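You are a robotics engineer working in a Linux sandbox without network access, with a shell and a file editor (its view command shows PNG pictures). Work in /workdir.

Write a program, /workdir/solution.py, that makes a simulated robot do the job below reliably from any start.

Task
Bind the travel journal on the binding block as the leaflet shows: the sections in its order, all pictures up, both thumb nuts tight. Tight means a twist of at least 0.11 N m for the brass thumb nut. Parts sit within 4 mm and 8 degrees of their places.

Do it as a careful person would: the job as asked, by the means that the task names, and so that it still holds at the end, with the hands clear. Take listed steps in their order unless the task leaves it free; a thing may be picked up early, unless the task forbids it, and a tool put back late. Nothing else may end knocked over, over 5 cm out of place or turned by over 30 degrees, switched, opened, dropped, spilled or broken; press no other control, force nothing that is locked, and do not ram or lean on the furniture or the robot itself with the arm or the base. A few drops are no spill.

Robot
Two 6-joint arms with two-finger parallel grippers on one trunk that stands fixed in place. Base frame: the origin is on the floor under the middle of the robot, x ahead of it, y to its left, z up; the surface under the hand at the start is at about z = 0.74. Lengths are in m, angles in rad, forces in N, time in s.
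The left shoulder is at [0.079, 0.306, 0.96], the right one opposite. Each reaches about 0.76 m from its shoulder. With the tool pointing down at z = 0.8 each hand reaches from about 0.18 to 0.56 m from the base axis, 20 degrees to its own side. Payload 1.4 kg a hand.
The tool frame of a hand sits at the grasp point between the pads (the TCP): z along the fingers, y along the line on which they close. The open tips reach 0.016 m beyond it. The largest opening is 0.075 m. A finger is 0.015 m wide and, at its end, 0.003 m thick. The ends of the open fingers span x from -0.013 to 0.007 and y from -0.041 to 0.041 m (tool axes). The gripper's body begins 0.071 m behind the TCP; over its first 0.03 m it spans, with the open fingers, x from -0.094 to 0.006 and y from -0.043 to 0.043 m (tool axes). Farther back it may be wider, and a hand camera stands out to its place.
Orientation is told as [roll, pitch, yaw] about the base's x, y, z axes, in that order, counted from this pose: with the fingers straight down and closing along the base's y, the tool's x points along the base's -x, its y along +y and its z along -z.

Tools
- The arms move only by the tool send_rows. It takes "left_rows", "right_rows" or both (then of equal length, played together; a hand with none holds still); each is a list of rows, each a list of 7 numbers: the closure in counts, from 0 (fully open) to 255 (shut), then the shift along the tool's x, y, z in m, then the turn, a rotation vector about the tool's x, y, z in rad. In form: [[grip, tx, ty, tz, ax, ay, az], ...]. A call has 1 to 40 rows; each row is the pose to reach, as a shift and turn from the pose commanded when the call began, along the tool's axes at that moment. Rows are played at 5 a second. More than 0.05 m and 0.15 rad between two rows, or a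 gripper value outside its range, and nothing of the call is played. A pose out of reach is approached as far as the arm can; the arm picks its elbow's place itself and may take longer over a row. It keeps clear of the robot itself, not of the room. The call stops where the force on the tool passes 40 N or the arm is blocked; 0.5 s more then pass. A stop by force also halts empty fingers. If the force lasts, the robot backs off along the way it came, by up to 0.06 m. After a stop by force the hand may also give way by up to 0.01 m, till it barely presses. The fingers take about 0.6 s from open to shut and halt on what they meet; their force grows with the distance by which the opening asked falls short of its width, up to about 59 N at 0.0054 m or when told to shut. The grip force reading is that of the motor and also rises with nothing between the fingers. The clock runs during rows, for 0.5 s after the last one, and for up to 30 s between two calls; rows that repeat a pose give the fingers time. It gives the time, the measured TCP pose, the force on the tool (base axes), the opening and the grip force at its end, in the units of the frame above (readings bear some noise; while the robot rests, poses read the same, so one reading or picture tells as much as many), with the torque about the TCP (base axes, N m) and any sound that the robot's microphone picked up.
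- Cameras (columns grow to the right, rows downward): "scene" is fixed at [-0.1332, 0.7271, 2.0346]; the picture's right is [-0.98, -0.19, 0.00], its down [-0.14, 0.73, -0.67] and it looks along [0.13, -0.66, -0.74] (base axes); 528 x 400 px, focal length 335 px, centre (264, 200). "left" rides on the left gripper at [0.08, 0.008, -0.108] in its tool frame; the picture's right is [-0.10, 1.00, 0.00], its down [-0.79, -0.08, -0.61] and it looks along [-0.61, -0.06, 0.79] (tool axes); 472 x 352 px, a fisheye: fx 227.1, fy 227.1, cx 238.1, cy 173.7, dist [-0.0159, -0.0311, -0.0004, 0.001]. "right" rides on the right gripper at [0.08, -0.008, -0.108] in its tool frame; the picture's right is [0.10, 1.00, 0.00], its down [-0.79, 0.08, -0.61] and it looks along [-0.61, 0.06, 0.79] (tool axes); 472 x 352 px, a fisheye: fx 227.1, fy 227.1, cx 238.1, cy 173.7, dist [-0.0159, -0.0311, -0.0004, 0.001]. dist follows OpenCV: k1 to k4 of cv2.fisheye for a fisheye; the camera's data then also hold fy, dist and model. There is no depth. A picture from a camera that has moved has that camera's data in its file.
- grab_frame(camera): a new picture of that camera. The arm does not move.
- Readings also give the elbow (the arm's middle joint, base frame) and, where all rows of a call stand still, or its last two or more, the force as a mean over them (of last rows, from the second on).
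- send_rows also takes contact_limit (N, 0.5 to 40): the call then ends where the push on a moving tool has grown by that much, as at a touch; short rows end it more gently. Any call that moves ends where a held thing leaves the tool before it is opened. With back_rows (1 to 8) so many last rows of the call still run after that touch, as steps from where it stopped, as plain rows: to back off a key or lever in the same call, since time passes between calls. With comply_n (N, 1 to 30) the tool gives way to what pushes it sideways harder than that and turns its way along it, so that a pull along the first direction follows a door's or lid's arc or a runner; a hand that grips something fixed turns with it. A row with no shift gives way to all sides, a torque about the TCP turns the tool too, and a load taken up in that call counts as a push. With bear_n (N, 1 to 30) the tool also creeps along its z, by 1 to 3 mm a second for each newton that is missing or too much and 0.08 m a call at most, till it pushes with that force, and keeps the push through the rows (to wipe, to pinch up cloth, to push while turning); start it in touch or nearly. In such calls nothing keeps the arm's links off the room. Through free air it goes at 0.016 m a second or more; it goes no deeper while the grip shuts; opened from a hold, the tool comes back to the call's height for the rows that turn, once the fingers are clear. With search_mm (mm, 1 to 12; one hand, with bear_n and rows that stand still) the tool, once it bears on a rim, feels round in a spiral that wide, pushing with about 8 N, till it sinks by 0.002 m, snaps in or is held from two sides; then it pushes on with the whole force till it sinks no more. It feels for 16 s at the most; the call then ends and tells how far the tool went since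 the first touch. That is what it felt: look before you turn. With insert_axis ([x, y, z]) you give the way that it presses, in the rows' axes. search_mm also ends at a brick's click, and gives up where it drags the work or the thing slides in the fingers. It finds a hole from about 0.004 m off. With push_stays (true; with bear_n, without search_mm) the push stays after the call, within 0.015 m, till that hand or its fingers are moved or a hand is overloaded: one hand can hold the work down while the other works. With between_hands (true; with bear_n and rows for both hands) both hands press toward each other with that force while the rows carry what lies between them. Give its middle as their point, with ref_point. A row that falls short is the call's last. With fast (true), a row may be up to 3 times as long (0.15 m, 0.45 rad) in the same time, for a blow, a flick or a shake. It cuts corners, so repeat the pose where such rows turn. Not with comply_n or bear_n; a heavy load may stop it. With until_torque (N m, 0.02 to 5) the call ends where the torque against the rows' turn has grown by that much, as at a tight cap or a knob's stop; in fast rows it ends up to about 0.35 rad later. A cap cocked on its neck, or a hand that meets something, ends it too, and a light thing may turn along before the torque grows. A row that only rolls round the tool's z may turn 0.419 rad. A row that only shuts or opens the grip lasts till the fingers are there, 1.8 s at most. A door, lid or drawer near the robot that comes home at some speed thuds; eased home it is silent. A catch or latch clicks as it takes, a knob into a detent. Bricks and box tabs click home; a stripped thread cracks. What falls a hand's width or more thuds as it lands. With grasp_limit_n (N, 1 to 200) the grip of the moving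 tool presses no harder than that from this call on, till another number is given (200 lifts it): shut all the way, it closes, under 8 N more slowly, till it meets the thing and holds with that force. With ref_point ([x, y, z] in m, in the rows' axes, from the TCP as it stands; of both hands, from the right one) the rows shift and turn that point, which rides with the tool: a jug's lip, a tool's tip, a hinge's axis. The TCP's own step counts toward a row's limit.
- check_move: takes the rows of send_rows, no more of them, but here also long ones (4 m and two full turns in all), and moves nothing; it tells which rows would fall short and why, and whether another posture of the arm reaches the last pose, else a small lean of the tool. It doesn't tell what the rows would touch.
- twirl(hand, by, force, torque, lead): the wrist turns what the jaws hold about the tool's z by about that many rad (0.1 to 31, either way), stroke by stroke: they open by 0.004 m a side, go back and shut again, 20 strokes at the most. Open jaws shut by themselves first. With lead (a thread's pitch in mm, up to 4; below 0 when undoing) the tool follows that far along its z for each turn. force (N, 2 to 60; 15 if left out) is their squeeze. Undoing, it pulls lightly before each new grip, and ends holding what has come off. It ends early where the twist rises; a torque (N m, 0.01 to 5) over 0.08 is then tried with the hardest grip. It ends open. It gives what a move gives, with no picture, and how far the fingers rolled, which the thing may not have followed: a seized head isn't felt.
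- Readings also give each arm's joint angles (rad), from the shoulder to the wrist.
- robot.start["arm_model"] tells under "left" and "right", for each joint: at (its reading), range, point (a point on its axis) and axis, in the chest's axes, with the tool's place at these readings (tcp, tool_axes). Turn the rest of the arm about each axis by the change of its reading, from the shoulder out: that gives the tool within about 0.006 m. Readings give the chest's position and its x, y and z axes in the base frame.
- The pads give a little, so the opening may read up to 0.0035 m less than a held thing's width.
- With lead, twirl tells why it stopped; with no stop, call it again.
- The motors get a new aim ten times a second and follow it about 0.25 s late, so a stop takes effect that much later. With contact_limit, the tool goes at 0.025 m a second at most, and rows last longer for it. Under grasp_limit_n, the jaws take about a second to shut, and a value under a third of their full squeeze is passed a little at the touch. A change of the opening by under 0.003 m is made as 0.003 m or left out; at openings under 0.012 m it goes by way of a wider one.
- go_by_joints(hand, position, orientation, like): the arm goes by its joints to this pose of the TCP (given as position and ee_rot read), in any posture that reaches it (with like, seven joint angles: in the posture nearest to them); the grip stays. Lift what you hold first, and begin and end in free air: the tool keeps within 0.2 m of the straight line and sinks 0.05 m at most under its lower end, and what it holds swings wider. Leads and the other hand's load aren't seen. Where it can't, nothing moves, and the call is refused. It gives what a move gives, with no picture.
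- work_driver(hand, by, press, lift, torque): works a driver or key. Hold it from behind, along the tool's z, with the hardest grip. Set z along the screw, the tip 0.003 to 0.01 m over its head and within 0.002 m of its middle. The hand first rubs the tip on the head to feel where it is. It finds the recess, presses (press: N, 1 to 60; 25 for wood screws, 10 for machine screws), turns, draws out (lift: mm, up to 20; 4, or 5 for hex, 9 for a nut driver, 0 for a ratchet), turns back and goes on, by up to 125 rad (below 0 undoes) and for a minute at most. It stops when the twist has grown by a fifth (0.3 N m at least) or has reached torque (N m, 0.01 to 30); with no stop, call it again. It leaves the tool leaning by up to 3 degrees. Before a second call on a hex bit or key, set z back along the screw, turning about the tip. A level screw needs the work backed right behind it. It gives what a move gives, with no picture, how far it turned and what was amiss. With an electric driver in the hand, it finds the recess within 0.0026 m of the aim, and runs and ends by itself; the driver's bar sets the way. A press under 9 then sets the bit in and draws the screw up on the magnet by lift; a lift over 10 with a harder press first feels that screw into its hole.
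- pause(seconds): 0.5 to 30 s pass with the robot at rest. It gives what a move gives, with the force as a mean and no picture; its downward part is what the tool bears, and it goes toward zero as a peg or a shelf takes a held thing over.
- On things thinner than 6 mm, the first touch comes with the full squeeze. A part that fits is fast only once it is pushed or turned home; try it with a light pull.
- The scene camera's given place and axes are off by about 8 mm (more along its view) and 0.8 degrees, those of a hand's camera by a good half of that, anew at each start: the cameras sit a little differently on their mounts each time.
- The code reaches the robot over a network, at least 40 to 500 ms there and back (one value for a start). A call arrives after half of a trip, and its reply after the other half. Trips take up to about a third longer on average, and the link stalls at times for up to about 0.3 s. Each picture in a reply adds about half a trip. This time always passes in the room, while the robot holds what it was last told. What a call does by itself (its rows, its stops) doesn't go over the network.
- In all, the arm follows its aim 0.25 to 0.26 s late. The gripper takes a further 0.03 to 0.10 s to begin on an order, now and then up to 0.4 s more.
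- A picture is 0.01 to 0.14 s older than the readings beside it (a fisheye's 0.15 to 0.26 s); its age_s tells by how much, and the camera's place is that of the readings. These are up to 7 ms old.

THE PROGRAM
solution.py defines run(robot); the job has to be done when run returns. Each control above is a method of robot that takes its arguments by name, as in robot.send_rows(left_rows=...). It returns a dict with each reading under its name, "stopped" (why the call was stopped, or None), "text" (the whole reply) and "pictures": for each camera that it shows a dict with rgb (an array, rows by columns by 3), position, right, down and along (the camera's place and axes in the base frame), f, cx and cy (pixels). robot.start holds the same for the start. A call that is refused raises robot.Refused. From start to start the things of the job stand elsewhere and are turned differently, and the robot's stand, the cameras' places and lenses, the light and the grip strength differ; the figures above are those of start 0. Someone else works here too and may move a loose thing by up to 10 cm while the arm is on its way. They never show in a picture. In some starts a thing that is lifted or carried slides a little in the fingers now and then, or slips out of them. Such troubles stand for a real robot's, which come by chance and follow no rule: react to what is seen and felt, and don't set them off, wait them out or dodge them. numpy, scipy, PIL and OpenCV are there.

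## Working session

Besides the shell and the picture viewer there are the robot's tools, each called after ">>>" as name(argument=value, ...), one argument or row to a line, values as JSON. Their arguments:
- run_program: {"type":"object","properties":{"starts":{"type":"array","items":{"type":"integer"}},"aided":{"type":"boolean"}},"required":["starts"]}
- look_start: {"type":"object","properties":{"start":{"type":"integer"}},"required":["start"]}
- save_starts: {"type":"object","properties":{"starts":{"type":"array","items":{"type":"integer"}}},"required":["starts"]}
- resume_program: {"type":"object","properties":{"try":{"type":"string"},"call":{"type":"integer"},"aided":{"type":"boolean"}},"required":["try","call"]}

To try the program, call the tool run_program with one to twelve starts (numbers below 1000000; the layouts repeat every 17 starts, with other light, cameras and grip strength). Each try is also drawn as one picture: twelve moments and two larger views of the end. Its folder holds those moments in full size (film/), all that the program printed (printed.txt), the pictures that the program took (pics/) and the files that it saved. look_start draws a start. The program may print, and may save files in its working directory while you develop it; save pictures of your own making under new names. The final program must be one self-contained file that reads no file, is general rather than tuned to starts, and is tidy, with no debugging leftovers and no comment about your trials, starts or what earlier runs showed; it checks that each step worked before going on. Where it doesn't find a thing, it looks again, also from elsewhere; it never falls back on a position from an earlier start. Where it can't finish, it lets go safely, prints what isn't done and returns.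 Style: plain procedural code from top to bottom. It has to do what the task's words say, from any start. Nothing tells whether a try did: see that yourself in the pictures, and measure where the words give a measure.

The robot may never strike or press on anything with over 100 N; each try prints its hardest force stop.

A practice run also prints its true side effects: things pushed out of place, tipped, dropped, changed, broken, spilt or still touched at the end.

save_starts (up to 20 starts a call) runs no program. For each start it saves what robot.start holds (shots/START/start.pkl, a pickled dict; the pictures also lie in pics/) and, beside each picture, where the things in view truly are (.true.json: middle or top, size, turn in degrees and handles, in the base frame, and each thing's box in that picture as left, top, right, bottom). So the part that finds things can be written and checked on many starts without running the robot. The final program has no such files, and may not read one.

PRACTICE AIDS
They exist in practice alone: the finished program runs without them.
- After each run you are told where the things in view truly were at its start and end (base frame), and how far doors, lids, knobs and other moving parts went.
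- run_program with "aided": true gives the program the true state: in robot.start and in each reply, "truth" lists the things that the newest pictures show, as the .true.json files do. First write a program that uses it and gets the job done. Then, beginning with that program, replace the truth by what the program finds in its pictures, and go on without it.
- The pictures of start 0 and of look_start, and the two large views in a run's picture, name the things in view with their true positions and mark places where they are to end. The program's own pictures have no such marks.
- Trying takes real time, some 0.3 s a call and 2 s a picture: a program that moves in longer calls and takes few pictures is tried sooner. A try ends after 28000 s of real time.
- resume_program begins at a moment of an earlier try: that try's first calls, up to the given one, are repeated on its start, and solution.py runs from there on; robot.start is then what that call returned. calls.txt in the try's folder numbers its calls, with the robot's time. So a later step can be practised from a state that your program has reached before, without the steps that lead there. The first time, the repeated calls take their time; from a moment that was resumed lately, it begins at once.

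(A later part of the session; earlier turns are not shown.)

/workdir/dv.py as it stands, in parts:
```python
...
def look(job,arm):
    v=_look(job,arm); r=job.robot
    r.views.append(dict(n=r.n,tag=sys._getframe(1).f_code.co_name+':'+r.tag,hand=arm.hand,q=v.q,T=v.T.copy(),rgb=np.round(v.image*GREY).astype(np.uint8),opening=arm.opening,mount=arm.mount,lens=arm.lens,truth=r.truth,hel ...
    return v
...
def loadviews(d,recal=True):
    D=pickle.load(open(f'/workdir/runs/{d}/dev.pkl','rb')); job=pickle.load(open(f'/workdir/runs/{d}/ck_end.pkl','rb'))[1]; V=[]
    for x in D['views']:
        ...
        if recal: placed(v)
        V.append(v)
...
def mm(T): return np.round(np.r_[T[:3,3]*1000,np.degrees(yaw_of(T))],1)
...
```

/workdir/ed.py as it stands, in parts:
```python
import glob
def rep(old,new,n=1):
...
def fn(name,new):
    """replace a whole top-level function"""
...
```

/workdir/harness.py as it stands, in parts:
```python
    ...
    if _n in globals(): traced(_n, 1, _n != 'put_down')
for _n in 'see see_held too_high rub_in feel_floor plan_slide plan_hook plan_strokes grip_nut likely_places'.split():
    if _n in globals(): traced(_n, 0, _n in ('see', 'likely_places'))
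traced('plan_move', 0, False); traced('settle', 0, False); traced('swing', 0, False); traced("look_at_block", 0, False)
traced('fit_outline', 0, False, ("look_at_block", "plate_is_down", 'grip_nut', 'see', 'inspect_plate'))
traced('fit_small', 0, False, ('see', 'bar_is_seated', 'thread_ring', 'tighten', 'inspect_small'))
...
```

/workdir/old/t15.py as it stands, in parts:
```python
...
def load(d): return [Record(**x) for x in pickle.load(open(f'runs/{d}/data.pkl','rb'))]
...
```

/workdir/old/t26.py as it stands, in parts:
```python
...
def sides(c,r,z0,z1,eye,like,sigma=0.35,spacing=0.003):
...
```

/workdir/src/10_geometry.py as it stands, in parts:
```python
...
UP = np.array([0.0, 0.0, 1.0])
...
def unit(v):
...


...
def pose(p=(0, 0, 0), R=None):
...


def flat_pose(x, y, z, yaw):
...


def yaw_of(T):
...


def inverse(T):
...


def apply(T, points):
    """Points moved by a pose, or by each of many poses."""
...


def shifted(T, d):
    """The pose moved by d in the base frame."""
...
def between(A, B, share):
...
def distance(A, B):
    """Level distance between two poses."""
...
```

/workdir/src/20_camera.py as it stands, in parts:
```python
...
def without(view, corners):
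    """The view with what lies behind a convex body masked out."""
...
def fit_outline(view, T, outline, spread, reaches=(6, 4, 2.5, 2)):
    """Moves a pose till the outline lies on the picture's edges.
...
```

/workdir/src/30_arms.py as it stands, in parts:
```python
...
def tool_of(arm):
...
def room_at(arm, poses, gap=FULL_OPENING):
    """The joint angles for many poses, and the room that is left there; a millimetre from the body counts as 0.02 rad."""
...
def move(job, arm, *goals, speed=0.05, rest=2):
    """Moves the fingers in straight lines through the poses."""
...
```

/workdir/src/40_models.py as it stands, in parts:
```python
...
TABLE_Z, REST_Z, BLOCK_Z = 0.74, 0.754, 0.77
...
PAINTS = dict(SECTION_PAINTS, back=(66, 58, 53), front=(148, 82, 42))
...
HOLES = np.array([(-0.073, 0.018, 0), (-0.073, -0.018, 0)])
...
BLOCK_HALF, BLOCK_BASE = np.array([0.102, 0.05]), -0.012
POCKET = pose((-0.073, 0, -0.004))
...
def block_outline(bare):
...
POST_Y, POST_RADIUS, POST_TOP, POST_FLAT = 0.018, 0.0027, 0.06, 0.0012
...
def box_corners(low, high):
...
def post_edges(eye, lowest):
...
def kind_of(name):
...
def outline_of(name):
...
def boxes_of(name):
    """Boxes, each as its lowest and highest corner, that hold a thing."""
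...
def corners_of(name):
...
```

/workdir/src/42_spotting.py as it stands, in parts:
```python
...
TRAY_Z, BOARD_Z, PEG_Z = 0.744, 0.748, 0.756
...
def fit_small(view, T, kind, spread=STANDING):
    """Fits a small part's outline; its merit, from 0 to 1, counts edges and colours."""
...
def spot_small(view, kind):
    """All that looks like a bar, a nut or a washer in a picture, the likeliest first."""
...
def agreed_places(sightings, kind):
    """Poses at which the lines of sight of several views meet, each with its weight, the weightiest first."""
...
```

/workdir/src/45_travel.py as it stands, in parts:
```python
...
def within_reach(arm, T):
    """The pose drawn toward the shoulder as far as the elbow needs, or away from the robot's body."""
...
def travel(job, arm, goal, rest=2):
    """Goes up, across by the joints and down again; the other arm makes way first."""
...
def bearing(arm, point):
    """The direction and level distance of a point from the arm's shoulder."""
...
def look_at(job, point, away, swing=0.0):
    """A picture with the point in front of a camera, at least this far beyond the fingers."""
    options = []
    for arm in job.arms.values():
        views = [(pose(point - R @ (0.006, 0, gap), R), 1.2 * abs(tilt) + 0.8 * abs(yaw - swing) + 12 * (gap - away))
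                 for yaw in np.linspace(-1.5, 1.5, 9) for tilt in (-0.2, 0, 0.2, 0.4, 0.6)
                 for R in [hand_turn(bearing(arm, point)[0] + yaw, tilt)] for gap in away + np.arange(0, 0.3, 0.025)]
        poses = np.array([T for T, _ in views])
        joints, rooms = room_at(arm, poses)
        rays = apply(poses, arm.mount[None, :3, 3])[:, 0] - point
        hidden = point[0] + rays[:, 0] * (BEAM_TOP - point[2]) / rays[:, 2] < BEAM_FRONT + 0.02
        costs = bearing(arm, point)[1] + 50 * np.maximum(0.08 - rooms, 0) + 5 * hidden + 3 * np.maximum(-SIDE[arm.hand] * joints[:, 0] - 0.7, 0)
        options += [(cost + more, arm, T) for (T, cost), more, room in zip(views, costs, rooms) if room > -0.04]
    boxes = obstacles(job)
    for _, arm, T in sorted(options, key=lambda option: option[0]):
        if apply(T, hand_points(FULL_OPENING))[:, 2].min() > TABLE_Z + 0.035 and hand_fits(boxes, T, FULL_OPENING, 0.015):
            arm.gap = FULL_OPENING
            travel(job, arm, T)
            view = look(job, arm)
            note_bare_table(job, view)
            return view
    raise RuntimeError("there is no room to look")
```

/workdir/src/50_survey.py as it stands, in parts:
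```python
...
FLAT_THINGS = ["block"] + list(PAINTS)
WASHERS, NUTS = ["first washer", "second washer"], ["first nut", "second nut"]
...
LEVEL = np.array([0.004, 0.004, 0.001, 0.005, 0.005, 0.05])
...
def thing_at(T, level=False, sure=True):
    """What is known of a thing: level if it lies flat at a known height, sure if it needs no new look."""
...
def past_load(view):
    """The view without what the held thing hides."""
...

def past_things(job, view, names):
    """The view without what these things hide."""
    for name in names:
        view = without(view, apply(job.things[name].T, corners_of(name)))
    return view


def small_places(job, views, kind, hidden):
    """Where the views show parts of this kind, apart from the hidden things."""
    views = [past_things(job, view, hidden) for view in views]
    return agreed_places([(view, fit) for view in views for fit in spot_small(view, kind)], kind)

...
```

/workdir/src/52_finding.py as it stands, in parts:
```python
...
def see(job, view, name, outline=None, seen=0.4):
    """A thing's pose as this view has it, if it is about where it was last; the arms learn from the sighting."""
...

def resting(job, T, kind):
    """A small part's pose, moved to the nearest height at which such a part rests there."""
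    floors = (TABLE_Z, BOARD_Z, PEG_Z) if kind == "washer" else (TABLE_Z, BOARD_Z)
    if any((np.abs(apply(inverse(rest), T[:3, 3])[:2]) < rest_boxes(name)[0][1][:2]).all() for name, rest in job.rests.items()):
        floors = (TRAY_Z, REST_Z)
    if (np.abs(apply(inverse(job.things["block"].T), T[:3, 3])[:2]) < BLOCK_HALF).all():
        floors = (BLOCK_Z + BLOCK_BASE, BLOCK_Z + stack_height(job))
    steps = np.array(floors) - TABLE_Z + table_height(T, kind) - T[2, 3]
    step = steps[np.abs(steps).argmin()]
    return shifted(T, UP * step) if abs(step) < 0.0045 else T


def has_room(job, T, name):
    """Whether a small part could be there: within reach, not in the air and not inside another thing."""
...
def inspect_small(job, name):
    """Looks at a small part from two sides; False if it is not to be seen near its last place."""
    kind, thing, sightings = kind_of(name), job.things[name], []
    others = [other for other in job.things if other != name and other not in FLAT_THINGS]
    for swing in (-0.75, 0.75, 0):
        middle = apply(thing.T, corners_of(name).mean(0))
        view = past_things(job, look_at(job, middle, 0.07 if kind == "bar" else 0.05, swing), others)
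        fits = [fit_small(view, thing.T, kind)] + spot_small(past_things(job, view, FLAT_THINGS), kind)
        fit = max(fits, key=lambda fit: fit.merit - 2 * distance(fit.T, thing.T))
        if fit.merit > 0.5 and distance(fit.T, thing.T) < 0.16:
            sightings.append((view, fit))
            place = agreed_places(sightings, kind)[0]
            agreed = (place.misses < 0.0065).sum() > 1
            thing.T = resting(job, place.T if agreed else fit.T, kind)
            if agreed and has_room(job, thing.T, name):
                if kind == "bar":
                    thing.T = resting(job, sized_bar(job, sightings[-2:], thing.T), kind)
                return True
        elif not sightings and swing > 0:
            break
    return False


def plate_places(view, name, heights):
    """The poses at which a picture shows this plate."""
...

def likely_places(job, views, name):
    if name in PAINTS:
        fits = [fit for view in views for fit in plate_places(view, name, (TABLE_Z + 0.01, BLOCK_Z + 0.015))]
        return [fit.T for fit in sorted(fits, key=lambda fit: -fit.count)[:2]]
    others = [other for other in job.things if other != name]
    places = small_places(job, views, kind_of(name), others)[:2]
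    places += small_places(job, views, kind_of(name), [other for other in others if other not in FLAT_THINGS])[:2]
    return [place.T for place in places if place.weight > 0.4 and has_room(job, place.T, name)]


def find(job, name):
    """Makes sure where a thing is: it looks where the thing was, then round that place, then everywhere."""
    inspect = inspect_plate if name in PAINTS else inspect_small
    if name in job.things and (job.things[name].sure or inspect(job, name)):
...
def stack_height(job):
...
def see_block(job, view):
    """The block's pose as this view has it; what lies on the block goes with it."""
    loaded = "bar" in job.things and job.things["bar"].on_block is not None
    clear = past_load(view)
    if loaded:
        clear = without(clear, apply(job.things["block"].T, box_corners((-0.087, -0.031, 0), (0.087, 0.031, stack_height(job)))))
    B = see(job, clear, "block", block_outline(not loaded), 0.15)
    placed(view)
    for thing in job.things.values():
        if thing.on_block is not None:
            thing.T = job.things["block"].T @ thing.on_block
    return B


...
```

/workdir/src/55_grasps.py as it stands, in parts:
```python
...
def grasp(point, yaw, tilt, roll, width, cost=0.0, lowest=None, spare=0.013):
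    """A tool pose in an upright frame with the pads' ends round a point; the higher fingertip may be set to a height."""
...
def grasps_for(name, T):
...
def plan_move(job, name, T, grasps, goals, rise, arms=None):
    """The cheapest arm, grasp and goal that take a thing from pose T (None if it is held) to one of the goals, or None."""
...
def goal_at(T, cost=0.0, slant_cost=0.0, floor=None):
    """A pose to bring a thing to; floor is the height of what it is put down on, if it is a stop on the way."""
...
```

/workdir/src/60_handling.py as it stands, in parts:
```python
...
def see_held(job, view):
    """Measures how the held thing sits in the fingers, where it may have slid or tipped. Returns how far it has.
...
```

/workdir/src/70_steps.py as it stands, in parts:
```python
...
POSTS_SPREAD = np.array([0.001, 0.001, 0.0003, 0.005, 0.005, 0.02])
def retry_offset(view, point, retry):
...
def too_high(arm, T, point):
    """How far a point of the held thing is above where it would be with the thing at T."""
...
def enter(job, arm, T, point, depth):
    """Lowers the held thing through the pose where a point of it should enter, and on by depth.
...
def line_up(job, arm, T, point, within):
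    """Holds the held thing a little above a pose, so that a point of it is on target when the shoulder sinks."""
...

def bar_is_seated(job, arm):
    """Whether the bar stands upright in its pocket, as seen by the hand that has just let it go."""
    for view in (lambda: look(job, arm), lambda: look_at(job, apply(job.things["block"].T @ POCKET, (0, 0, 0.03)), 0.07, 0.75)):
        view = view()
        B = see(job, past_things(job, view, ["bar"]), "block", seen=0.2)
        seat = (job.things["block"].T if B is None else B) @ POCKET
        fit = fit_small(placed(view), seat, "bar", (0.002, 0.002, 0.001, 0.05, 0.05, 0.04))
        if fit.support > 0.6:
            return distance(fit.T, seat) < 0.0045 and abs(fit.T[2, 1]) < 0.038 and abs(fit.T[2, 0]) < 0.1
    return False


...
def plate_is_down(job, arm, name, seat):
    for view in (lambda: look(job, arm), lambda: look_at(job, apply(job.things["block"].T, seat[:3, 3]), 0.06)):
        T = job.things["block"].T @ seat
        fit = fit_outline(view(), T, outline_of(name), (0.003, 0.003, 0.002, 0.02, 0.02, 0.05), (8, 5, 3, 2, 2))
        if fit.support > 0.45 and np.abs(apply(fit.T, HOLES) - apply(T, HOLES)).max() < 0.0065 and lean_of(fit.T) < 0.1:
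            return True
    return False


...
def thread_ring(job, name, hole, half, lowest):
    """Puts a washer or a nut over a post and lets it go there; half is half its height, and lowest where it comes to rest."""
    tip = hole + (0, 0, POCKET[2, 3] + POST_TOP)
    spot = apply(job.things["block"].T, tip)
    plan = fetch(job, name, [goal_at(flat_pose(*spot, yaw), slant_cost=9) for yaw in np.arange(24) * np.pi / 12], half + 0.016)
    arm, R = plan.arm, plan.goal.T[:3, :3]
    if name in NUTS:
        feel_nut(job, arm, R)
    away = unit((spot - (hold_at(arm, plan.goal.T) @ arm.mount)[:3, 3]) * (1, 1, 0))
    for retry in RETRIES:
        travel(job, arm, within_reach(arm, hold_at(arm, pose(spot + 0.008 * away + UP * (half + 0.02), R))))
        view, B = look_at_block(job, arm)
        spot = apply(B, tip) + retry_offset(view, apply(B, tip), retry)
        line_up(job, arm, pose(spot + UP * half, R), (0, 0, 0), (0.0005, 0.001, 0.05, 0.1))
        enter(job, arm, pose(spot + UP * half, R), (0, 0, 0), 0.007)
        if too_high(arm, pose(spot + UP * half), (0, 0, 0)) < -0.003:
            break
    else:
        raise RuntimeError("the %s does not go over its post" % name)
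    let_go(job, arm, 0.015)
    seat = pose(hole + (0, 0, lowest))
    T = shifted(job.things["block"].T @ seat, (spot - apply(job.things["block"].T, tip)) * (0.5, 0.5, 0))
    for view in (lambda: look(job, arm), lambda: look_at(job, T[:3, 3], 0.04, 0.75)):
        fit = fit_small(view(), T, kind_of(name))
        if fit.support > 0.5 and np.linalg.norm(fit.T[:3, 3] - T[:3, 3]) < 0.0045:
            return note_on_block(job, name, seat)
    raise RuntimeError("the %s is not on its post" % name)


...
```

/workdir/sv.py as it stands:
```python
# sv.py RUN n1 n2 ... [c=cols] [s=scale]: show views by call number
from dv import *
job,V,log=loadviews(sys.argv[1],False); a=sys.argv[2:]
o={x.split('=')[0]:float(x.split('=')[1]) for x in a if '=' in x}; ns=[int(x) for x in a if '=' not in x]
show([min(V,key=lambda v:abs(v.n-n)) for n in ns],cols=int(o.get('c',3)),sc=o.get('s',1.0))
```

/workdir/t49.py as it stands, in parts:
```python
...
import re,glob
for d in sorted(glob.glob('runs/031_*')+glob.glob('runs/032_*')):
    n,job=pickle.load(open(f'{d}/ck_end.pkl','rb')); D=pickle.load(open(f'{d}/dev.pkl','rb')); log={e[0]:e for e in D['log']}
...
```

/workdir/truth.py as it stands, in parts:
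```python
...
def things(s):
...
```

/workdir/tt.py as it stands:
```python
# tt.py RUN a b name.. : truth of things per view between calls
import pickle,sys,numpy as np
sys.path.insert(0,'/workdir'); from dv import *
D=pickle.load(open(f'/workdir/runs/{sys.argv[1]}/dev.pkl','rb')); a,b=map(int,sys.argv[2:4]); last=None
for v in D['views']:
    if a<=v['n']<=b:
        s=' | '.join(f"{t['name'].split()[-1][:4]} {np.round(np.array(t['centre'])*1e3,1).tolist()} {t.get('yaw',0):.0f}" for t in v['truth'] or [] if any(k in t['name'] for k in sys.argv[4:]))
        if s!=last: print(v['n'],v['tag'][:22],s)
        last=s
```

```bash
cd /workdir && cat > e12.py <<'E'
from ed import *
fn('past_things','''def past_things(job, view, names):
    """The view without what these things hide; of a bar in its pocket only that shows which stands out of the stack."""
    for name in names:
        thing = job.things[name]
        covered = BLOCK_Z + stack_height(job) if name == "bar" and thing.on_block is not None else 0
        for box in boxes_of(name):
            corners = apply(thing.T, box_corners(*box))
            if corners[:, 2].max() > covered:
                view = without(view, np.maximum(corners, (-9, -9, covered)))
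    return view
''')
rep('''    if (np.abs(apply(inverse(job.things["block"].T), T[:3, 3])[:2]) < BLOCK_HALF).all():
''','''    if over_block(job, T):
''')
rep('''def resting(job, T, kind):''','''def over_block(job, T):
    return (np.abs(apply(inverse(job.things["block"].T), T[:3, 3])[:2]) < BLOCK_HALF).all()


def spot_on_block(job, view, kind):
    """The small parts that lie on top of the block or of its stack."""
    rise = UP * (BLOCK_Z + stack_height(job) - (PEG_Z if kind == "washer" else TABLE_Z))
    fits = spot_small(Record(**{**vars(view), "T": shifted(view.T, -rise)}), kind)
    for fit in fits:
        fit.T = shifted(fit.T, rise)
    return [fit for fit in fits if over_block(job, fit.T)]


def resting(job, T, kind):''')
rep('''        fit = max(fits, key=lambda fit: fit.merit - 2 * distance(fit.T, thing.T))
        if fit.merit > 0.5 and distance(fit.T, thing.T) < 0.16:
''','''        fits += spot_on_block(job, view, kind) if over_block(job, thing.T) else []
        fit = max(fits, key=lambda fit: fit.merit - 2 * distance(fit.T, thing.T))
        if fit.merit > 0.5 and distance(fit.T, thing.T) < 0.16:
''')
fn('likely_places','''def likely_places(job, views, name):
    if name in PAINTS:
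        fits = [fit for view in views for fit in plate_places(view, name, (TABLE_Z + 0.01, BLOCK_Z + 0.015))]
        return [fit.T for fit in sorted(fits, key=lambda fit: -fit.count)[:2]]
    kind, parts = kind_of(name), [other for other in job.things if other not in FLAT_THINGS]
    places = small_places(job, views, kind, list(job.things))[:2] + small_places(job, views, kind, parts)[:2]
    places += agreed_places([(view, fit) for view in views for fit in spot_on_block(job, past_things(job, view, parts), kind)], kind)[:1]
    likely = []
    for place in sorted(places, key=lambda place: -place.weight):
        if place.weight > 0.4 and has_room(job, place.T, name) and all(distance(place.T, T) > 0.01 for T in likely):
            likely.append(place.T)
    return likely
''')
rep('''    options = []
    for arm in job.arms.values():
        views = [(pose(point - R''','''    options = []
    angle, far = min((bearing(arm, point) for arm in job.arms.values()), key=lambda way: way[1])
    point = point - max(far - 0.7, 0) * np.array([np.cos(angle), np.sin(angle), 0])
    for arm in job.arms.values():
        views = [(pose(point - R''')
rep('''        if fit.support > 0.5 and np.linalg.norm(fit.T[:3, 3] - T[:3, 3]) < 0.0045:
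            return note_on_block''','''        if fit.support > 0.5 and fit.merit > 0.35 and np.linalg.norm(fit.T[:3, 3] - T[:3, 3]) < 0.0045:
            return note_on_block''')
rep('''    for view in (lambda: look(job, arm), lambda: look_at(job, T[:3, 3], 0.04, 0.75)):
        fit = fit_small(view(), T, kind_of(name))''','''    for view in checking_views(job, arm, T[:3, 3], 0.04):
        fit = fit_small(view, T, kind_of(name))''')
rep('''    for view in (lambda: look(job, arm), lambda: look_at(job, apply(job.things["block"].T, seat[:3, 3]), 0.06)):
        T = job.things["block"].T @ seat
        fit = fit_outline(view(), T,''','''    T = job.things["block"].T @ seat
    for view in checking_views(job, arm, T[:3, 3], 0.06):
        fit = fit_outline(view, T,''')
rep('''    for view in (lambda: look(job, arm), lambda: look_at(job, apply(job.things["block"].T @ POCKET, (0, 0, 0.03)), 0.07, 0.75)):
        view = view()
''','''    for view in checking_views(job, arm, apply(job.things["block"].T @ POCKET, (0, 0, 0.03)), 0.07):
''')
rep('''def bar_is_seated(job, arm):
    """Whether the bar stands upright in its pocket, as seen by the hand that has just let it go."""
''','''def checking_views(job, arm, point, away):
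    """Pictures of what a hand has just let go, as many as are asked for: first from where it is, then from two sides."""
    yield look(job, arm)
    for swing in (0.75, -0.75):
        yield look_at(job, point, away, swing)


def bar_is_seated(job, arm):
''')
E
python e12.py; grep -n "^def without" -A9 src/*.py | cut -d- -f3-; cat > t51.py <<'E'
from dv import *
job,V,log=loadviews('032_start8',False)
n,j=pickle.load(open('runs/032_start8/ck_11.pkl','rb')); job.things=j.things; del job.things['first washer']
parts=[o for o in job.things if o not in FLAT_THINGS]
for v in V:
    if 671<=v.n<=689:
        for kind in ('washer','nut'):
            print(v.n,kind,[(round(f.merit,2),mm(f.T)[:3]) for f in spot_on_block(job,past_things(job,v,parts),kind)])
print([mm(T) for T in likely_places(job,[v for v in V if 683<=v.n<=689],'first washer')])
job.things['first washer']=thing_at(pose((.491,.167,.811)))
spot=apply(job.things['block'].T,HOLES[0]+(0,0,.055))
p=plan_move(job,'first washer',job.things['first washer'].T,grasps_for('first washer',job.things['first washer'].T),[goal_at(flat_pose(*spot, yaw), slant_cost=9) for yaw in np.arange(24) * np.pi / 12],.0185); print(p.cost,p.grasp.tilt,yaw_of(p.grasp.T))
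E
python t51.py
```

```text
src/20_camera.py:87:def without(view, corners):
    """The view with what lies behind a convex body masked out."""
    corners = np.asarray(corners, float)
    between = np.vstack([corners * t + corners[:, None].reshape(-1, 1, 3) * (1 - t) for t in (0, 0.25, 0.5)])
    pixels = np.round(project(view, between.reshape(-1, 3))).astype(np.int32)
    hidden = np.zeros(view.clear.shape, np.uint8)
    cv2.fillConvexPoly(hidden, cv2.convexHull(pixels), 1)
    masked = Record(**vars(view))
    masked.clear = view.clear * (cv2.dilate(hidden, np.ones((5, 5), np.uint8)) == 0)
    return masked
671 washer [(np.float64(0.96), array([492.1, 166.8, 813.1])), (np.float64(0.61), array([449.5, 106. , 811. ])), (np.float64(0.55), array([470.6,  12.7, 810.8])), (np.float64(0.42), array([535.5,  68.6, 811.2]))]
671 nut [(np.float64(0.32), array([445.4, 159.4, 815.6]))]
673 washer [(np.float64(1.0), array([492.3, 166.8, 811.4])), (np.float64(0.39), array([540.4,  49.7, 811.8]))]
673 nut [(np.float64(0.44), array([452.3, 141.4, 816.8]))]
677 washer [(np.float64(1.0), array([492.4, 166.3, 812.2])), (np.float64(0.56), array([464.9, 105.1, 810.3]))]
677 nut [(np.float64(0.31), array([462.8, 164.4, 816. ]))]
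679 washer [(np.float64(1.0), array([492.3, 166.8, 811.8]))]
679 nut []
681 washer []
681 nut []
683 washer [(np.float64(0.55), array([544.4,  67.3, 812.5])), (np.float64(0.33), array([474.6,  11.9, 810.7]))]
683 nut []
685 washer [(np.float64(1.0), array([491.5, 166.3, 812.2]))]
685 nut []
687 washer [(np.float64(0.83), array([491.4, 165.8, 812.6])), (np.float64(0.52), array([540.3, 110.4, 811.5])), (np.float64(0.45), array([543.5,  50.4, 811.6]))]
687 nut []
689 washer [(np.float64(0.91), array([491.7, 166.8, 812.5])), (np.float64(0.42), array([523.3, 124.7, 811.7]))]
689 nut []
[array([491.4, 166. , 812.5,  -0. ]), array([761.2,  82.3, 762.5,  -0. ]), array([480.4, -68.1, 742.5,   0. ])]
5.434239105574777 0.6457718232379019 -3.029455353682347
```

```bash
cd /workdir && cat > e13.py <<'E'
from ed import *
rep('''        spot = apply(B, tip) + retry_offset(view, apply(B, tip), retry)
        line_up(job, arm, pose(spot + UP * half, R), (0, 0, 0), (0.0005, 0.001, 0.05, 0.1))
        enter(job, arm, pose(spot + UP * half, R), (0, 0, 0), 0.007)
        if too_high(arm, pose(spot + UP * half), (0, 0, 0)) < -0.003:
            break
''','''        spot = apply(B, tip) + retry_offset(view, apply(B, tip), retry)
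        entry, enough = pose(spot + UP * half, R), 0.006 if name in WASHERS else 0.003
        line_up(job, arm, entry, (0, 0, 0), (0.0005, 0.001, 0.05, 0.1))
        enter(job, arm, entry, (0, 0, 0), 0.007)
        if 0.002 < -too_high(arm, entry, (0, 0, 0)) < enough:
            move(job, arm, shifted(tool_of(arm), UP * -enough), speed=0.02)
        if -too_high(arm, entry, (0, 0, 0)) > enough:
            break
''')
E
python e13.py; sed -i "s/thing_at(pose((.491,.167,.811)))/thing_at(resting(job,pose((.491,.167,.811)),'washer'))/" t51.py; python t51.py | tail -1; for n in 436 508 542 607; do awk -v n=$n '$1>=n-2 && $1<=n' runs/032_start11/trace.txt | cut -c1-110 | tail -6; done;  awk '$1>=296 && $1<=298' runs/032_start8/trace.txt | cut -c1-110 | tail -7; python sv.py 032_start11 436 508 542 607 c=4 s=0.8
```

```text
0.33521094615988867 0.17453292519943295 2.879793265790643
 434   1043   see_held  -> 0.0009554
 436   1047  see_held  -> 0.0001521
 436   1047  see block 0.15 -> None
 436   1047  fit_outline  -> fit s0.50 v1.00 m0.00 <365.3 19.8 766.0 y98.6 l0.1>
 436   1047  !! look_at_block: the block is not where it was
 436   1047 free_hands 
 506   1200   see_held  -> 0.0001758
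 508   1203  see_held  -> 0.0002138
 508   1203  see block 0.15 -> None
 508   1203  fit_outline  -> fit s0.38 v1.00 m0.00 <365.5 20.2 766.0 y96.4 l0.1>
 508   1203  !! look_at_block: the block is not where it was
 508   1203 free_hands 
 540   1274  too_high  -> -0.001586
 542   1277  see_held  -> 0.0006155
 542   1277  see block 0.15 -> None
 542   1277  fit_outline  -> fit s0.50 v1.00 m0.00 <364.5 20.4 766.0 y98.0 l0.1>
 542   1277  !! look_at_block: the block is not where it was
 542   1277 free_hands 
 605   1427   see_held  -> 0.0002683
 607   1431  see_held  -> 0.0003327
 607   1431  see block 0.15 -> None
 607   1431  fit_outline  -> fit s0.44 v1.00 m0.00 <363.8 21.3 765.9 y98.4 l0.2>
 607   1431  !! look_at_block: the block is not where it was
 607   1431 free_hands 
 296    757   see_held  -> 0.003458
 296    757   pick -> True
 298    764  see_held  -> 0.0006228
 298    764  see block 0.15 -> None
 298    764  fit_outline  -> fit s0.00 v0.00 m0.00 <489.7 163.2 766.0 y-84.6 l0.0>
 298    764  !! look_at_block: the block is not where it was
 298    764 free_hands 
```

View /workdir/v/a.png

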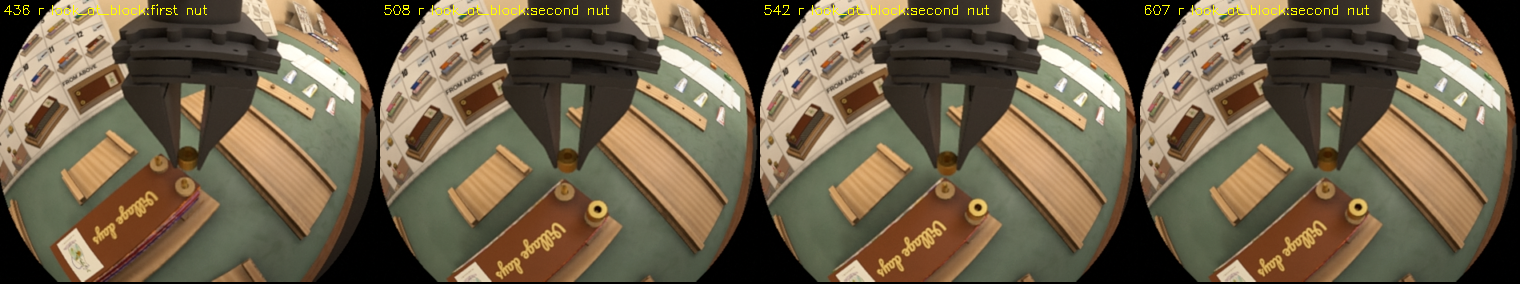

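```bash
cd /workdir && cat hd.py; sed -n 100,125p harness.py; grep -n "^def post_edges" -A14 src/40_models.py
```

```text
# hd.py RUN first last: held estimate against truth
from dv import *
job,V,log=loadviews(sys.argv[1],False)
def tr_of(v,name):
    key={'bar':'post bar','back':'back cover','front':'front cover'}.get(name,name.split()[-1])
    return [t for t in v.truth or [] if key in t['name'] and 'centre' in t]
for v in V:
    if int(sys.argv[2])<=v.n<=int(sys.argv[3]) and v.held:
        name,H=v.held; T=v.T@inverse(v.mount)@H
        c=apply(T,(0,0,.0295) if name=='bar' else (0,0,-.002) if name in PAINTS else (0,0,0))
        ts=sorted(tr_of(v,name),key=lambda t:np.linalg.norm(t['centre']-c))
        if ts: t=ts[0]; print(v.n,v.tag,'est-true',(c-t['centre'])*1e3,'true',np.array(t['centre'])*1e3,t['yaw'],t['tilt'],'est',np.degrees(yaw_of(T)).round(1),'lean',np.degrees(T[:2,2]).round(1),'H',H[:3,3]*1e3)

def look(job, arm):
    v = _look(job, arm); r = job.robot
    r.views.append(dict(n=r.n, tag=sys._getframe(1).f_code.co_name + ':' + r.tag, hand=arm.hand, q=v.q, T=v.T.copy(),
                        rgb=np.round(v.image * GREY).astype(np.uint8), opening=arm.opening, mount=arm.mount, lens=arm.lens, truth=r.truth,
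                        held=None if arm.held is None else (arm.held.name, arm.held.T.copy()), things={k: t.T.copy() for k, t in job.things.items()}))
    return v


def checkpoint(job, name):
    r = job.robot; job.robot = None
    pickle.dump((r.n, job), open(f'ck_{name}.pkl', 'wb')); job.robot = r
    say(f'## checkpoint {name}')


_persist = persist
STEP = Record(k=0)


def persist(job, step, *arguments):
    TR.job = job
    job.robot.tag = arguments[0] if arguments else ''
    if RESUME and STEP.k <= RESUME[1]:
        if STEP.k == RESUME[1]:
            n, old = pickle.load(open(f'/workdir/runs/{RESUME[0]}/ck_{RESUME[1]}.pkl', 'rb'))
            old.robot = job.robot; old.robot.n = n; vars(job).update(vars(old))
124:def post_edges(eye, lowest):
125-    edges = []
126-    for y in (POST_Y, -POST_Y):
127-        foot, tip = np.array([0, y, 0]), np.array([0, y, POST_TOP])
128-        across = unit(np.cross(UP, eye - tip))
129-        tip = tip + 0.7 * POST_FLAT * np.cross(UP, across) * np.sign(eye[2] - POST_TOP)
130-        edges += rod_edges(foot, POST_RADIUS, lowest, POST_TOP - 0.005, eye, like_brass)
131-        edges.append(line_edge(tip - 0.0007 * across, tip + 0.0007 * across, np.cross(eye - tip, across), like_any))
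132-    return edges
133-
134-
135-def bar_outline(eye):
136-    edges = post_edges(eye, 0.012)
137-    face, back = (BAR_THICKNESS, 0) if eye[2] > 0 else (0, BAR_THICKNESS)
138-    for edge in box_edges(-BAR_HALF[0], BAR_HALF[0], -BAR_HALF[1], BAR_HALF[1], face, 1, like_shiny, trim=0.0025):
```

```bash
cd /workdir && cat > t52.py <<'E'
from dv import *
import glob
for d in sorted(glob.glob('runs/031_*')+glob.glob('runs/032_*')):
    job,V,log=loadviews(d[5:],False); L=[l.split() for l in open(d+'/trace.txt')]
    for v in V:
        if not (v.tag.startswith('look_at_block') and v.held and v.held[0] in NUTS+WASHERS): continue
        name,H=v.held; hole=HOLES[int(name[0]=='s')]; B=v.things['block']; tip=hole+(0,0,POCKET[2,3]+POST_TOP)
        clear=without(v,apply(v.T@inverse(v.mount)@H,corners_of(name)))
        c2=without(clear,apply(B,box_corners((-0.087,-0.031,0),(0.087,0.031,0.039))))
        fb=fit_outline(c2,B,block_outline(False),LEVEL,(5,3,2,2))
        fp=fit_outline(clear,fb.T@POCKET,lambda eye:post_edges(eye,0.046),POSTS_SPREAD,(3,2,2))
        ft=fit_outline(clear,v.things['front'],outline_of('front'),(0.003,0.003,0.001,0.01,0.01,0.03),(6,4,3,2))
        P0=apply(B,tip); z=P0[2]
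        on=lambda p:(v.T[:3,3]+(p-v.T[:3,3])*(z-v.T[2,3])/(p[2]-v.T[2,3]))
        u=unit((v.T[:3,3]-P0)*(1,1,0)); w=np.cross(UP,u); f=lambda p:'%5.1f %5.1f'%((on(p)-P0)@u*1e3,(on(p)-P0)@w*1e3)
        ray=unit(v.T[:3,3]-P0)
        res=next((l[-1] if 'too_high' in l else 'err' for l in L if int(l[0])>=v.n and ('too_high' in l and int(l[0])>v.n or '!!' in l)),'')
        print(d[5:].replace('_start','/'),v.n,name[0]+name.split()[1][0],'el%2.0f'%np.degrees(np.arcsin(ray[2])),'| blk',f(apply(fb.T,tip)),'%.2f/%.2f'%(fb.support,fb.seen),'| post',f(apply(fp.T@inverse(POCKET),tip)),'%.2f'%fp.support,'| top',f(apply(ft.T,hole+(0,0,tip[2]-.039))),'%.2f/%.2f'%(ft.support,ft.seen),'|',res if res=='err' else '%.1f'%(float(res)*1e3))
E
python t52.py
```

```text
031/0 674 fw el42 | blk  -1.0  -0.7 0.97/0.49 | post  -0.3  -0.9 0.62 | top   0.7  -1.3 0.73/1.00 | -6.5
031/0 720 sw el45 | blk  -0.4  -0.6 0.99/0.52 | post  -0.7  -1.1 0.50 | top   0.1   0.3 0.74/0.93 | -7.2
031/0 764 fn el71 | blk   0.4   0.7 1.00/0.24 | post   1.0   0.6 0.62 | top   2.9   2.1 0.65/0.82 | -6.5
031/0 812 sn el71 | blk  -0.2   0.8 1.00/0.48 | post   0.2   1.0 0.75 | top  -0.6   1.2 0.82/0.96 | -4.2
031/16 332 fw el55 | blk  -0.2  -0.1 1.00/0.54 | post  -1.0  -0.6 0.62 | top  -0.0  -1.1 0.82/1.00 | -6.3
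031/16 379 sw el55 | blk   0.1   0.3 1.00/0.58 | post  -0.5  -1.0 0.62 | top   2.2  -2.7 0.77/0.88 | -6.4
031/16 405 fn el72 | blk   1.3   0.0 1.00/0.24 | post  -0.3  -0.3 0.75 | top   0.3   1.0 0.73/0.54 | -6.5
031/16 445 sn el64 | blk   1.0  -0.0 1.00/0.19 | post   0.7  -0.6 0.56 | top   2.1  -2.2 0.68/0.49 | -6.7
031/2 489 fw el46 | blk  -2.9  -0.2 0.95/0.42 | post  -2.5  -0.2 0.62 | top  -2.3  -1.0 0.66/1.00 | -8.3
031/2 525 sw el53 | blk  -4.4  -2.5 0.98/0.36 | post  -4.4  -2.7 0.79 | top  -2.3   3.1 0.55/0.62 | -6.5
031/2 566 fn el73 | blk  -0.2   4.2 1.00/0.25 | post  -2.1   3.6 0.75 | top   0.2   5.1 0.80/0.52 | err
031/2 588 fn el71 | blk  -0.4   4.2 1.00/0.24 | post  -1.9   3.3 0.75 | top  -0.1   4.6 0.69/0.49 | err
031/2 613 fn el72 | blk  -0.3   3.2 1.00/0.25 | post  -1.8   3.1 0.69 | top   0.2   3.9 0.70/0.53 | -6.0
031/2 676 sn el63 | blk  -0.4  -0.4 1.00/0.39 | post  -0.6   1.1 0.56 | top   1.9   0.5 0.84/0.98 | -7.7
032/1 305 fw el70 | blk  -1.8  -0.3 1.00/0.34 | post  -1.4  -1.1 0.81 | top  -0.2  -1.4 0.72/0.48 | -6.4
032/1 326 sw el69 | blk  -1.4  -0.0 0.96/0.39 | post   0.5  -0.4 0.79 | top  -0.6  -1.3 0.66/0.53 | -6.2
032/1 349 fn el71 | blk  -0.8  -0.4 1.00/0.33 | post   0.6  -0.5 0.75 | top  -1.1  -0.4 0.69/0.53 | -4.3
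032/1 427 sn el64 | blk   0.2   0.4 0.91/0.29 | post  -1.8   0.1 0.56 | top   1.3   0.3 0.79/0.82 | 1.4
032/1 431 sn el65 | blk   0.3  -0.2 0.89/0.27 | post  -1.4  -0.3 0.81 | top   1.8   0.2 0.77/0.82 | 1.7
032/1 441 sn el65 | blk   0.2   0.5 0.95/0.23 | post  -0.5   0.3 0.94 | top   1.5   0.9 0.81/0.83 | -3.7
032/10 371 fw el58 | blk  -1.1  -0.2 0.95/0.41 | post  -0.3  -1.0 1.00 | top  -0.2  -2.0 0.82/0.95 | -8.3
032/10 410 sw el57 | blk   0.9  -0.3 0.96/0.51 | post   1.1  -0.7 1.00 | top   3.5  -0.9 0.81/0.88 | -6.7
032/10 457 fn el65 | blk   0.8  -0.0 1.00/0.37 | post   1.9   0.8 0.81 | top   4.3  -0.1 0.78/0.48 | -7.0
032/10 502 sn el65 | blk   0.1   0.4 1.00/0.40 | post   1.0   0.6 0.69 | top   0.9   1.4 0.76/0.55 | -5.9
032/11 396 fw el64 | blk   0.0   0.0 0.00/0.04 | post   0.3  -1.4 0.75 | top  -1.2  -0.9 0.87/0.87 | -6.5
032/11 413 sw el64 | blk  -0.9  -1.7 1.00/0.16 | post   0.1  -2.3 0.94 | top  -3.6  -2.5 0.64/0.66 | -5.8
032/11 436 fn el65 | blk   0.0   0.0 0.00/0.04 | post  -0.4  -0.5 0.50 | top  -1.1  -0.5 0.83/0.86 | err
032/11 463 fn el66 | blk   0.0   0.0 0.00/0.04 | post  -0.1  -0.8 0.75 | top  -0.7  -0.7 0.89/0.85 | -6.4
032/11 508 sn el66 | blk   0.7  -1.6 1.00/0.14 | post  -0.6  -2.1 0.56 | top  -1.6  -3.5 0.64/0.63 | err
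032/11 535 sn el67 | blk   1.2  -1.6 1.00/0.15 | post   1.8  -2.3 0.69 | top  -1.4  -4.0 0.54/0.63 | -1.6
032/11 542 sn el66 | blk   0.8  -1.6 1.00/0.14 | post   1.6  -1.8 0.44 | top  -2.2  -3.1 0.53/0.63 | err
032/11 607 sn el66 | blk   1.6  -1.7 1.00/0.15 | post   2.5  -1.9 0.44 | top  -1.8  -2.5 0.67/0.65 | err
032/11 634 sn el65 | blk   0.9  -1.5 1.00/0.15 | post   1.8  -1.2 0.50 | top  -2.5  -2.1 0.66/0.66 | -6.8
032/3 375 fw el54 | blk   1.5  -0.1 0.97/0.52 | post   1.5  -1.0 1.00 | top   1.5  -1.1 0.78/1.00 | -7.1
032/3 415 sw el54 | blk   1.5  -0.1 1.00/0.51 | post   1.3  -0.8 1.00 | top   1.2  -1.0 0.82/0.89 | -4.3
032/3 466 fn el62 | blk   0.0   0.0 0.00/0.03 | post  -0.2   0.0 0.75 | top   3.6  -1.2 0.73/0.60 | -6.8
032/3 511 sn el62 | blk   0.1  -0.4 1.00/0.40 | post   0.5   0.0 0.69 | top   0.4  -1.4 0.82/0.70 | -5.6
032/7 730 fw el47 | blk   0.5  -0.1 0.89/0.48 | post   0.4  -0.5 0.75 | top   0.7  -0.4 0.84/1.00 | -8.7
032/7 769 sw el56 | blk  -2.2  -1.0 0.95/0.40 | post  -1.8  -2.0 0.69 | top  -0.0  -1.4 0.62/0.73 | -7.3
032/7 806 fn el72 | blk  -0.7  -0.5 1.00/0.24 | post  -0.8   0.3 0.73 | top   0.5  -0.5 0.70/0.57 | -7.4
032/7 846 sn el65 | blk   0.2   0.2 1.00/0.39 | post  -0.4   0.7 0.56 | top   2.6   0.7 0.73/0.98 | -8.1
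032/8 645 fw el55 | blk  -0.9   0.1 1.00/0.43 | post  -1.0  -0.6 0.94 | top  -0.6  -0.6 0.78/1.00 | -2.6
032/8 652 fw el56 | blk   0.0   0.2 0.98/0.48 | post  -0.3  -0.5 0.81 | top   0.9  -2.0 0.83/1.00 | -1.8
032/8 660 fw el55 | blk  -0.7   0.2 0.98/0.43 | post  -0.7  -0.5 0.88 | top   0.5  -2.3 0.88/1.00 | -3.1
```

```bash
cd /workdir && cat > e14.py <<'E'
from ed import *
fn('look_at_block','''def block_in(job, view):
    """The block's pose as the carrying hand sees it, or None; once the posts stand on it, they show it too."""
    seen = see_block(job, view)
    B = job.things["block"].T if seen is None else seen
    if view.arm.held.name != "bar":
        lowest, tips = stack_height(job) + 0.007, (0, 0, POST_TOP)
        fit = fit_outline(past_load(view), B @ POCKET, lambda eye: post_edges(eye, lowest), POSTS_SPREAD, (3, 2, 2))
        if fit.support > 0.5:
            return between(shifted(B, apply(fit.T, tips) - apply(B @ POCKET, tips)), job.things["block"].T, 0.35)
    return seen


def look_at_block(job, arm):
    """A picture by the carrying hand, and the block's pose in it; if it is hidden, the hand steps aside for a look."""
    start, view = tool_of(arm), look(job, arm)
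    see_held(job, view)
    B, ahead = block_in(job, view), unit(start[:3, 0] * (1, 1, 0))
    for way in (ahead, np.cross(UP, ahead), np.cross(ahead, UP)):
        aside = within_reach(arm, shifted(start, 0.05 * way + 0.01 * UP))
        if B is None and room_at(arm, aside[None])[1][0] > -0.03:
            travel(job, arm, aside)
            B = block_in(job, look(job, arm))
            travel(job, arm, start)
    if B is None:
        job.things["block"].sure = False
        raise RuntimeError("the block is not where it was")
    return view, B
''')
rep('B = see(job, clear, "block", block_outline(not loaded), 0.15)','B = see(job, clear, "block", block_outline(not loaded), 0.12)')
rep('''("look_at_block", "plate_is_down",''','''("block_in", "plate_is_down",''') if 0 else None
E
python e14.py; sed -i "s/(\"look_at_block\", \"plate_is_down\", 'grip_nut'/(\"block_in\", \"plate_is_down\", 'grip_nut'/" harness.py; awk '$1>=303 && $1<=318' runs/032_start11/trace.txt | grep -v fit_outl | cut -c1-130; python t45.py 032_start11 right 306 311 | cut -c1-220;  awk '$1>=556 && $1<=572' runs/032_start11/trace.txt | grep -v fit_outl | cut -c1-200; python t45.py 032_start11 right 559 565 | cut -c1-220; python hd.py 032_start11 555 566 | cut -c1-150;  python tt.py 032_start11 560 580 nut | cut -c1-150
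```

```text
 304    736  see_held  -> 0.0003234
 304    736  too_high  -> -0.009898
 305    738  too_high  -> -0.00129
 307    742  plate_is_down L blue <0.0 0.0 31.5 y0.0 l0.0>
 308    742   plate_is_down -> True
 308    742 ## checkpoint 9
 308    742 lay_plate orange
 308    742  plan_move  -> None
 308    742  plan_move  -> R c6.7 p[-73.   0.   0.] t24 r9 y180 via<484.0 -152.5 759.0 y84.9 l0.0>
 308    742  plan_slide orange -> c[0. 0. 0.] d[995.9 -90.5   0. ] l0.025 short-0.003
 308    742  slide orange [0. 0. 0.] [995.9 -90.5   0. ] 0.025
 308    742   plan_hook  -> R <192.9 -126.8 766.5 y-95.2 l42.0> <222.8 -129.5 766.5 y-95.2 l42.0>
 312    754   !! slide: the right arm was stopped: a pose was out of reach
 312    754 free_hands 
 314    758 lay_plate orange
 314    758  plan_move  -> None
 314    758  plan_move  -> R c7.3 p[-73.   0.   0.] t12 r12 y180 via<484.0 -152.5 759.0 y84.9 l0.0>
 314    758  plan_slide orange -> c[0. 0. 0.] d[995.9 -90.5   0. ] l0.025 short-0.003
 314    758  slide orange [0. 0. 0.] [995.9 -90.5   0. ] 0.025
 314    758   plan_hook  -> R <193.4 -126.8 766.0 y-95.2 l45.0> <223.3 -129.5 766.0 y-95.2 l45.0>
 318    766   settle  -> 2.398
310 31 pad [ 197.2 -128.4  853.7] q [ 707  550 1845 1293 1098 -981] cmd-q [  10  214   62 -286  -13    2] [0 0 1] 0.0 right hand out of reach, approached as far as the arm can: row 24 (row 24: the a
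 556   1314   fit_small  -> fit s0.87 v1.00 m0.87 <288.3 -14.6 747.5 y100.3 l0.0>
 556   1314   see second nut -> <288.3 -14.6 747.5 y100.3 l0.0>
 557   1317   feel_floor  -> <288.7 -15.0 746.5 y100.3 l0.0>
 561   1323   settle  -> 1.241
 562   1325   shut -> 14.8
 564   1327   see_held  -> 0.000951
 564   1327   pick -> True
 564   1327  feel_nut R .
 565   1330   [STOPPED send_rows: stopped in row 11 (right hand): the held thing left the tool; the commanded pose is now the measured one]
 567   1332   !! feel_nut: the right arm was stopped: stopped in row 11 (right hand): the held thing left the tool; the commanded pose is now the measured one
 567   1332 free_hands 
 569   1335 put_nut second nut [-73. -18.   0.]
 569   1335  inspect_small second nut
 571   1340   fit_small  -> fit s0.08 v1.00 m0.00 <295.8 -9.4 754.0 y100.5 l0.0>
559 3 pad [289.3 -15.  749. ] q [ 820  618 1951  522 1614 1637] cmd-q [  4  23  -2 -19   2   2] [-1 -1  5] 28.0 
560 3 pad [289.5 -15.1 748.6] q [ 819  620 1950  522 1613 1637] cmd-q [  1  25  -1 -19   1   0] [-1 -3  4] 28.0 
561 3 pad [289.1 -15.5 748.6] q [ 819  620 1950  524 1613 1635] cmd-q [ 0 27 -2 -2  0  2] [-1 -1  4] 27.6 
562 7 pad [288.  -16.1 748.9] q [ 820  620 1948  532 1613 1635] cmd-q [-1 -3  0 -8  0  0] [-1  0  0] 14.8 
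563 7 pad [288.7 -15.9 767.3] q [ 819  581 1920  609 1613 1634] cmd-q [  1 -34  -2   0   0   1] [ 1  0 -1] 14.8 
565 23 pad [297.6 -10.2 864.2] q [ 812  428 1717  965 1613 1625] cmd-q [ -24  390 -450   69    0 -105] [-2 -2  0] 0.0 stopped in row 11 (right hand): the held thing left the tool; the commanded pose
564 pick:second nut est-true [ 0.31 -1.39  1.21] true [288. -14. 764.] -157.0 1 est 100.3 lean [0.6 0.6] H [-1.04  0.   12.5 ]
564 pick:second nut nut [347.0, 17.0, 826.0] -177 | nut [288.0, -14.0, 764.0] -157
571 look_at:second nut nut [347.0, 17.0, 826.0] -177 | nut [298.0, -24.0, 748.0] -160
```

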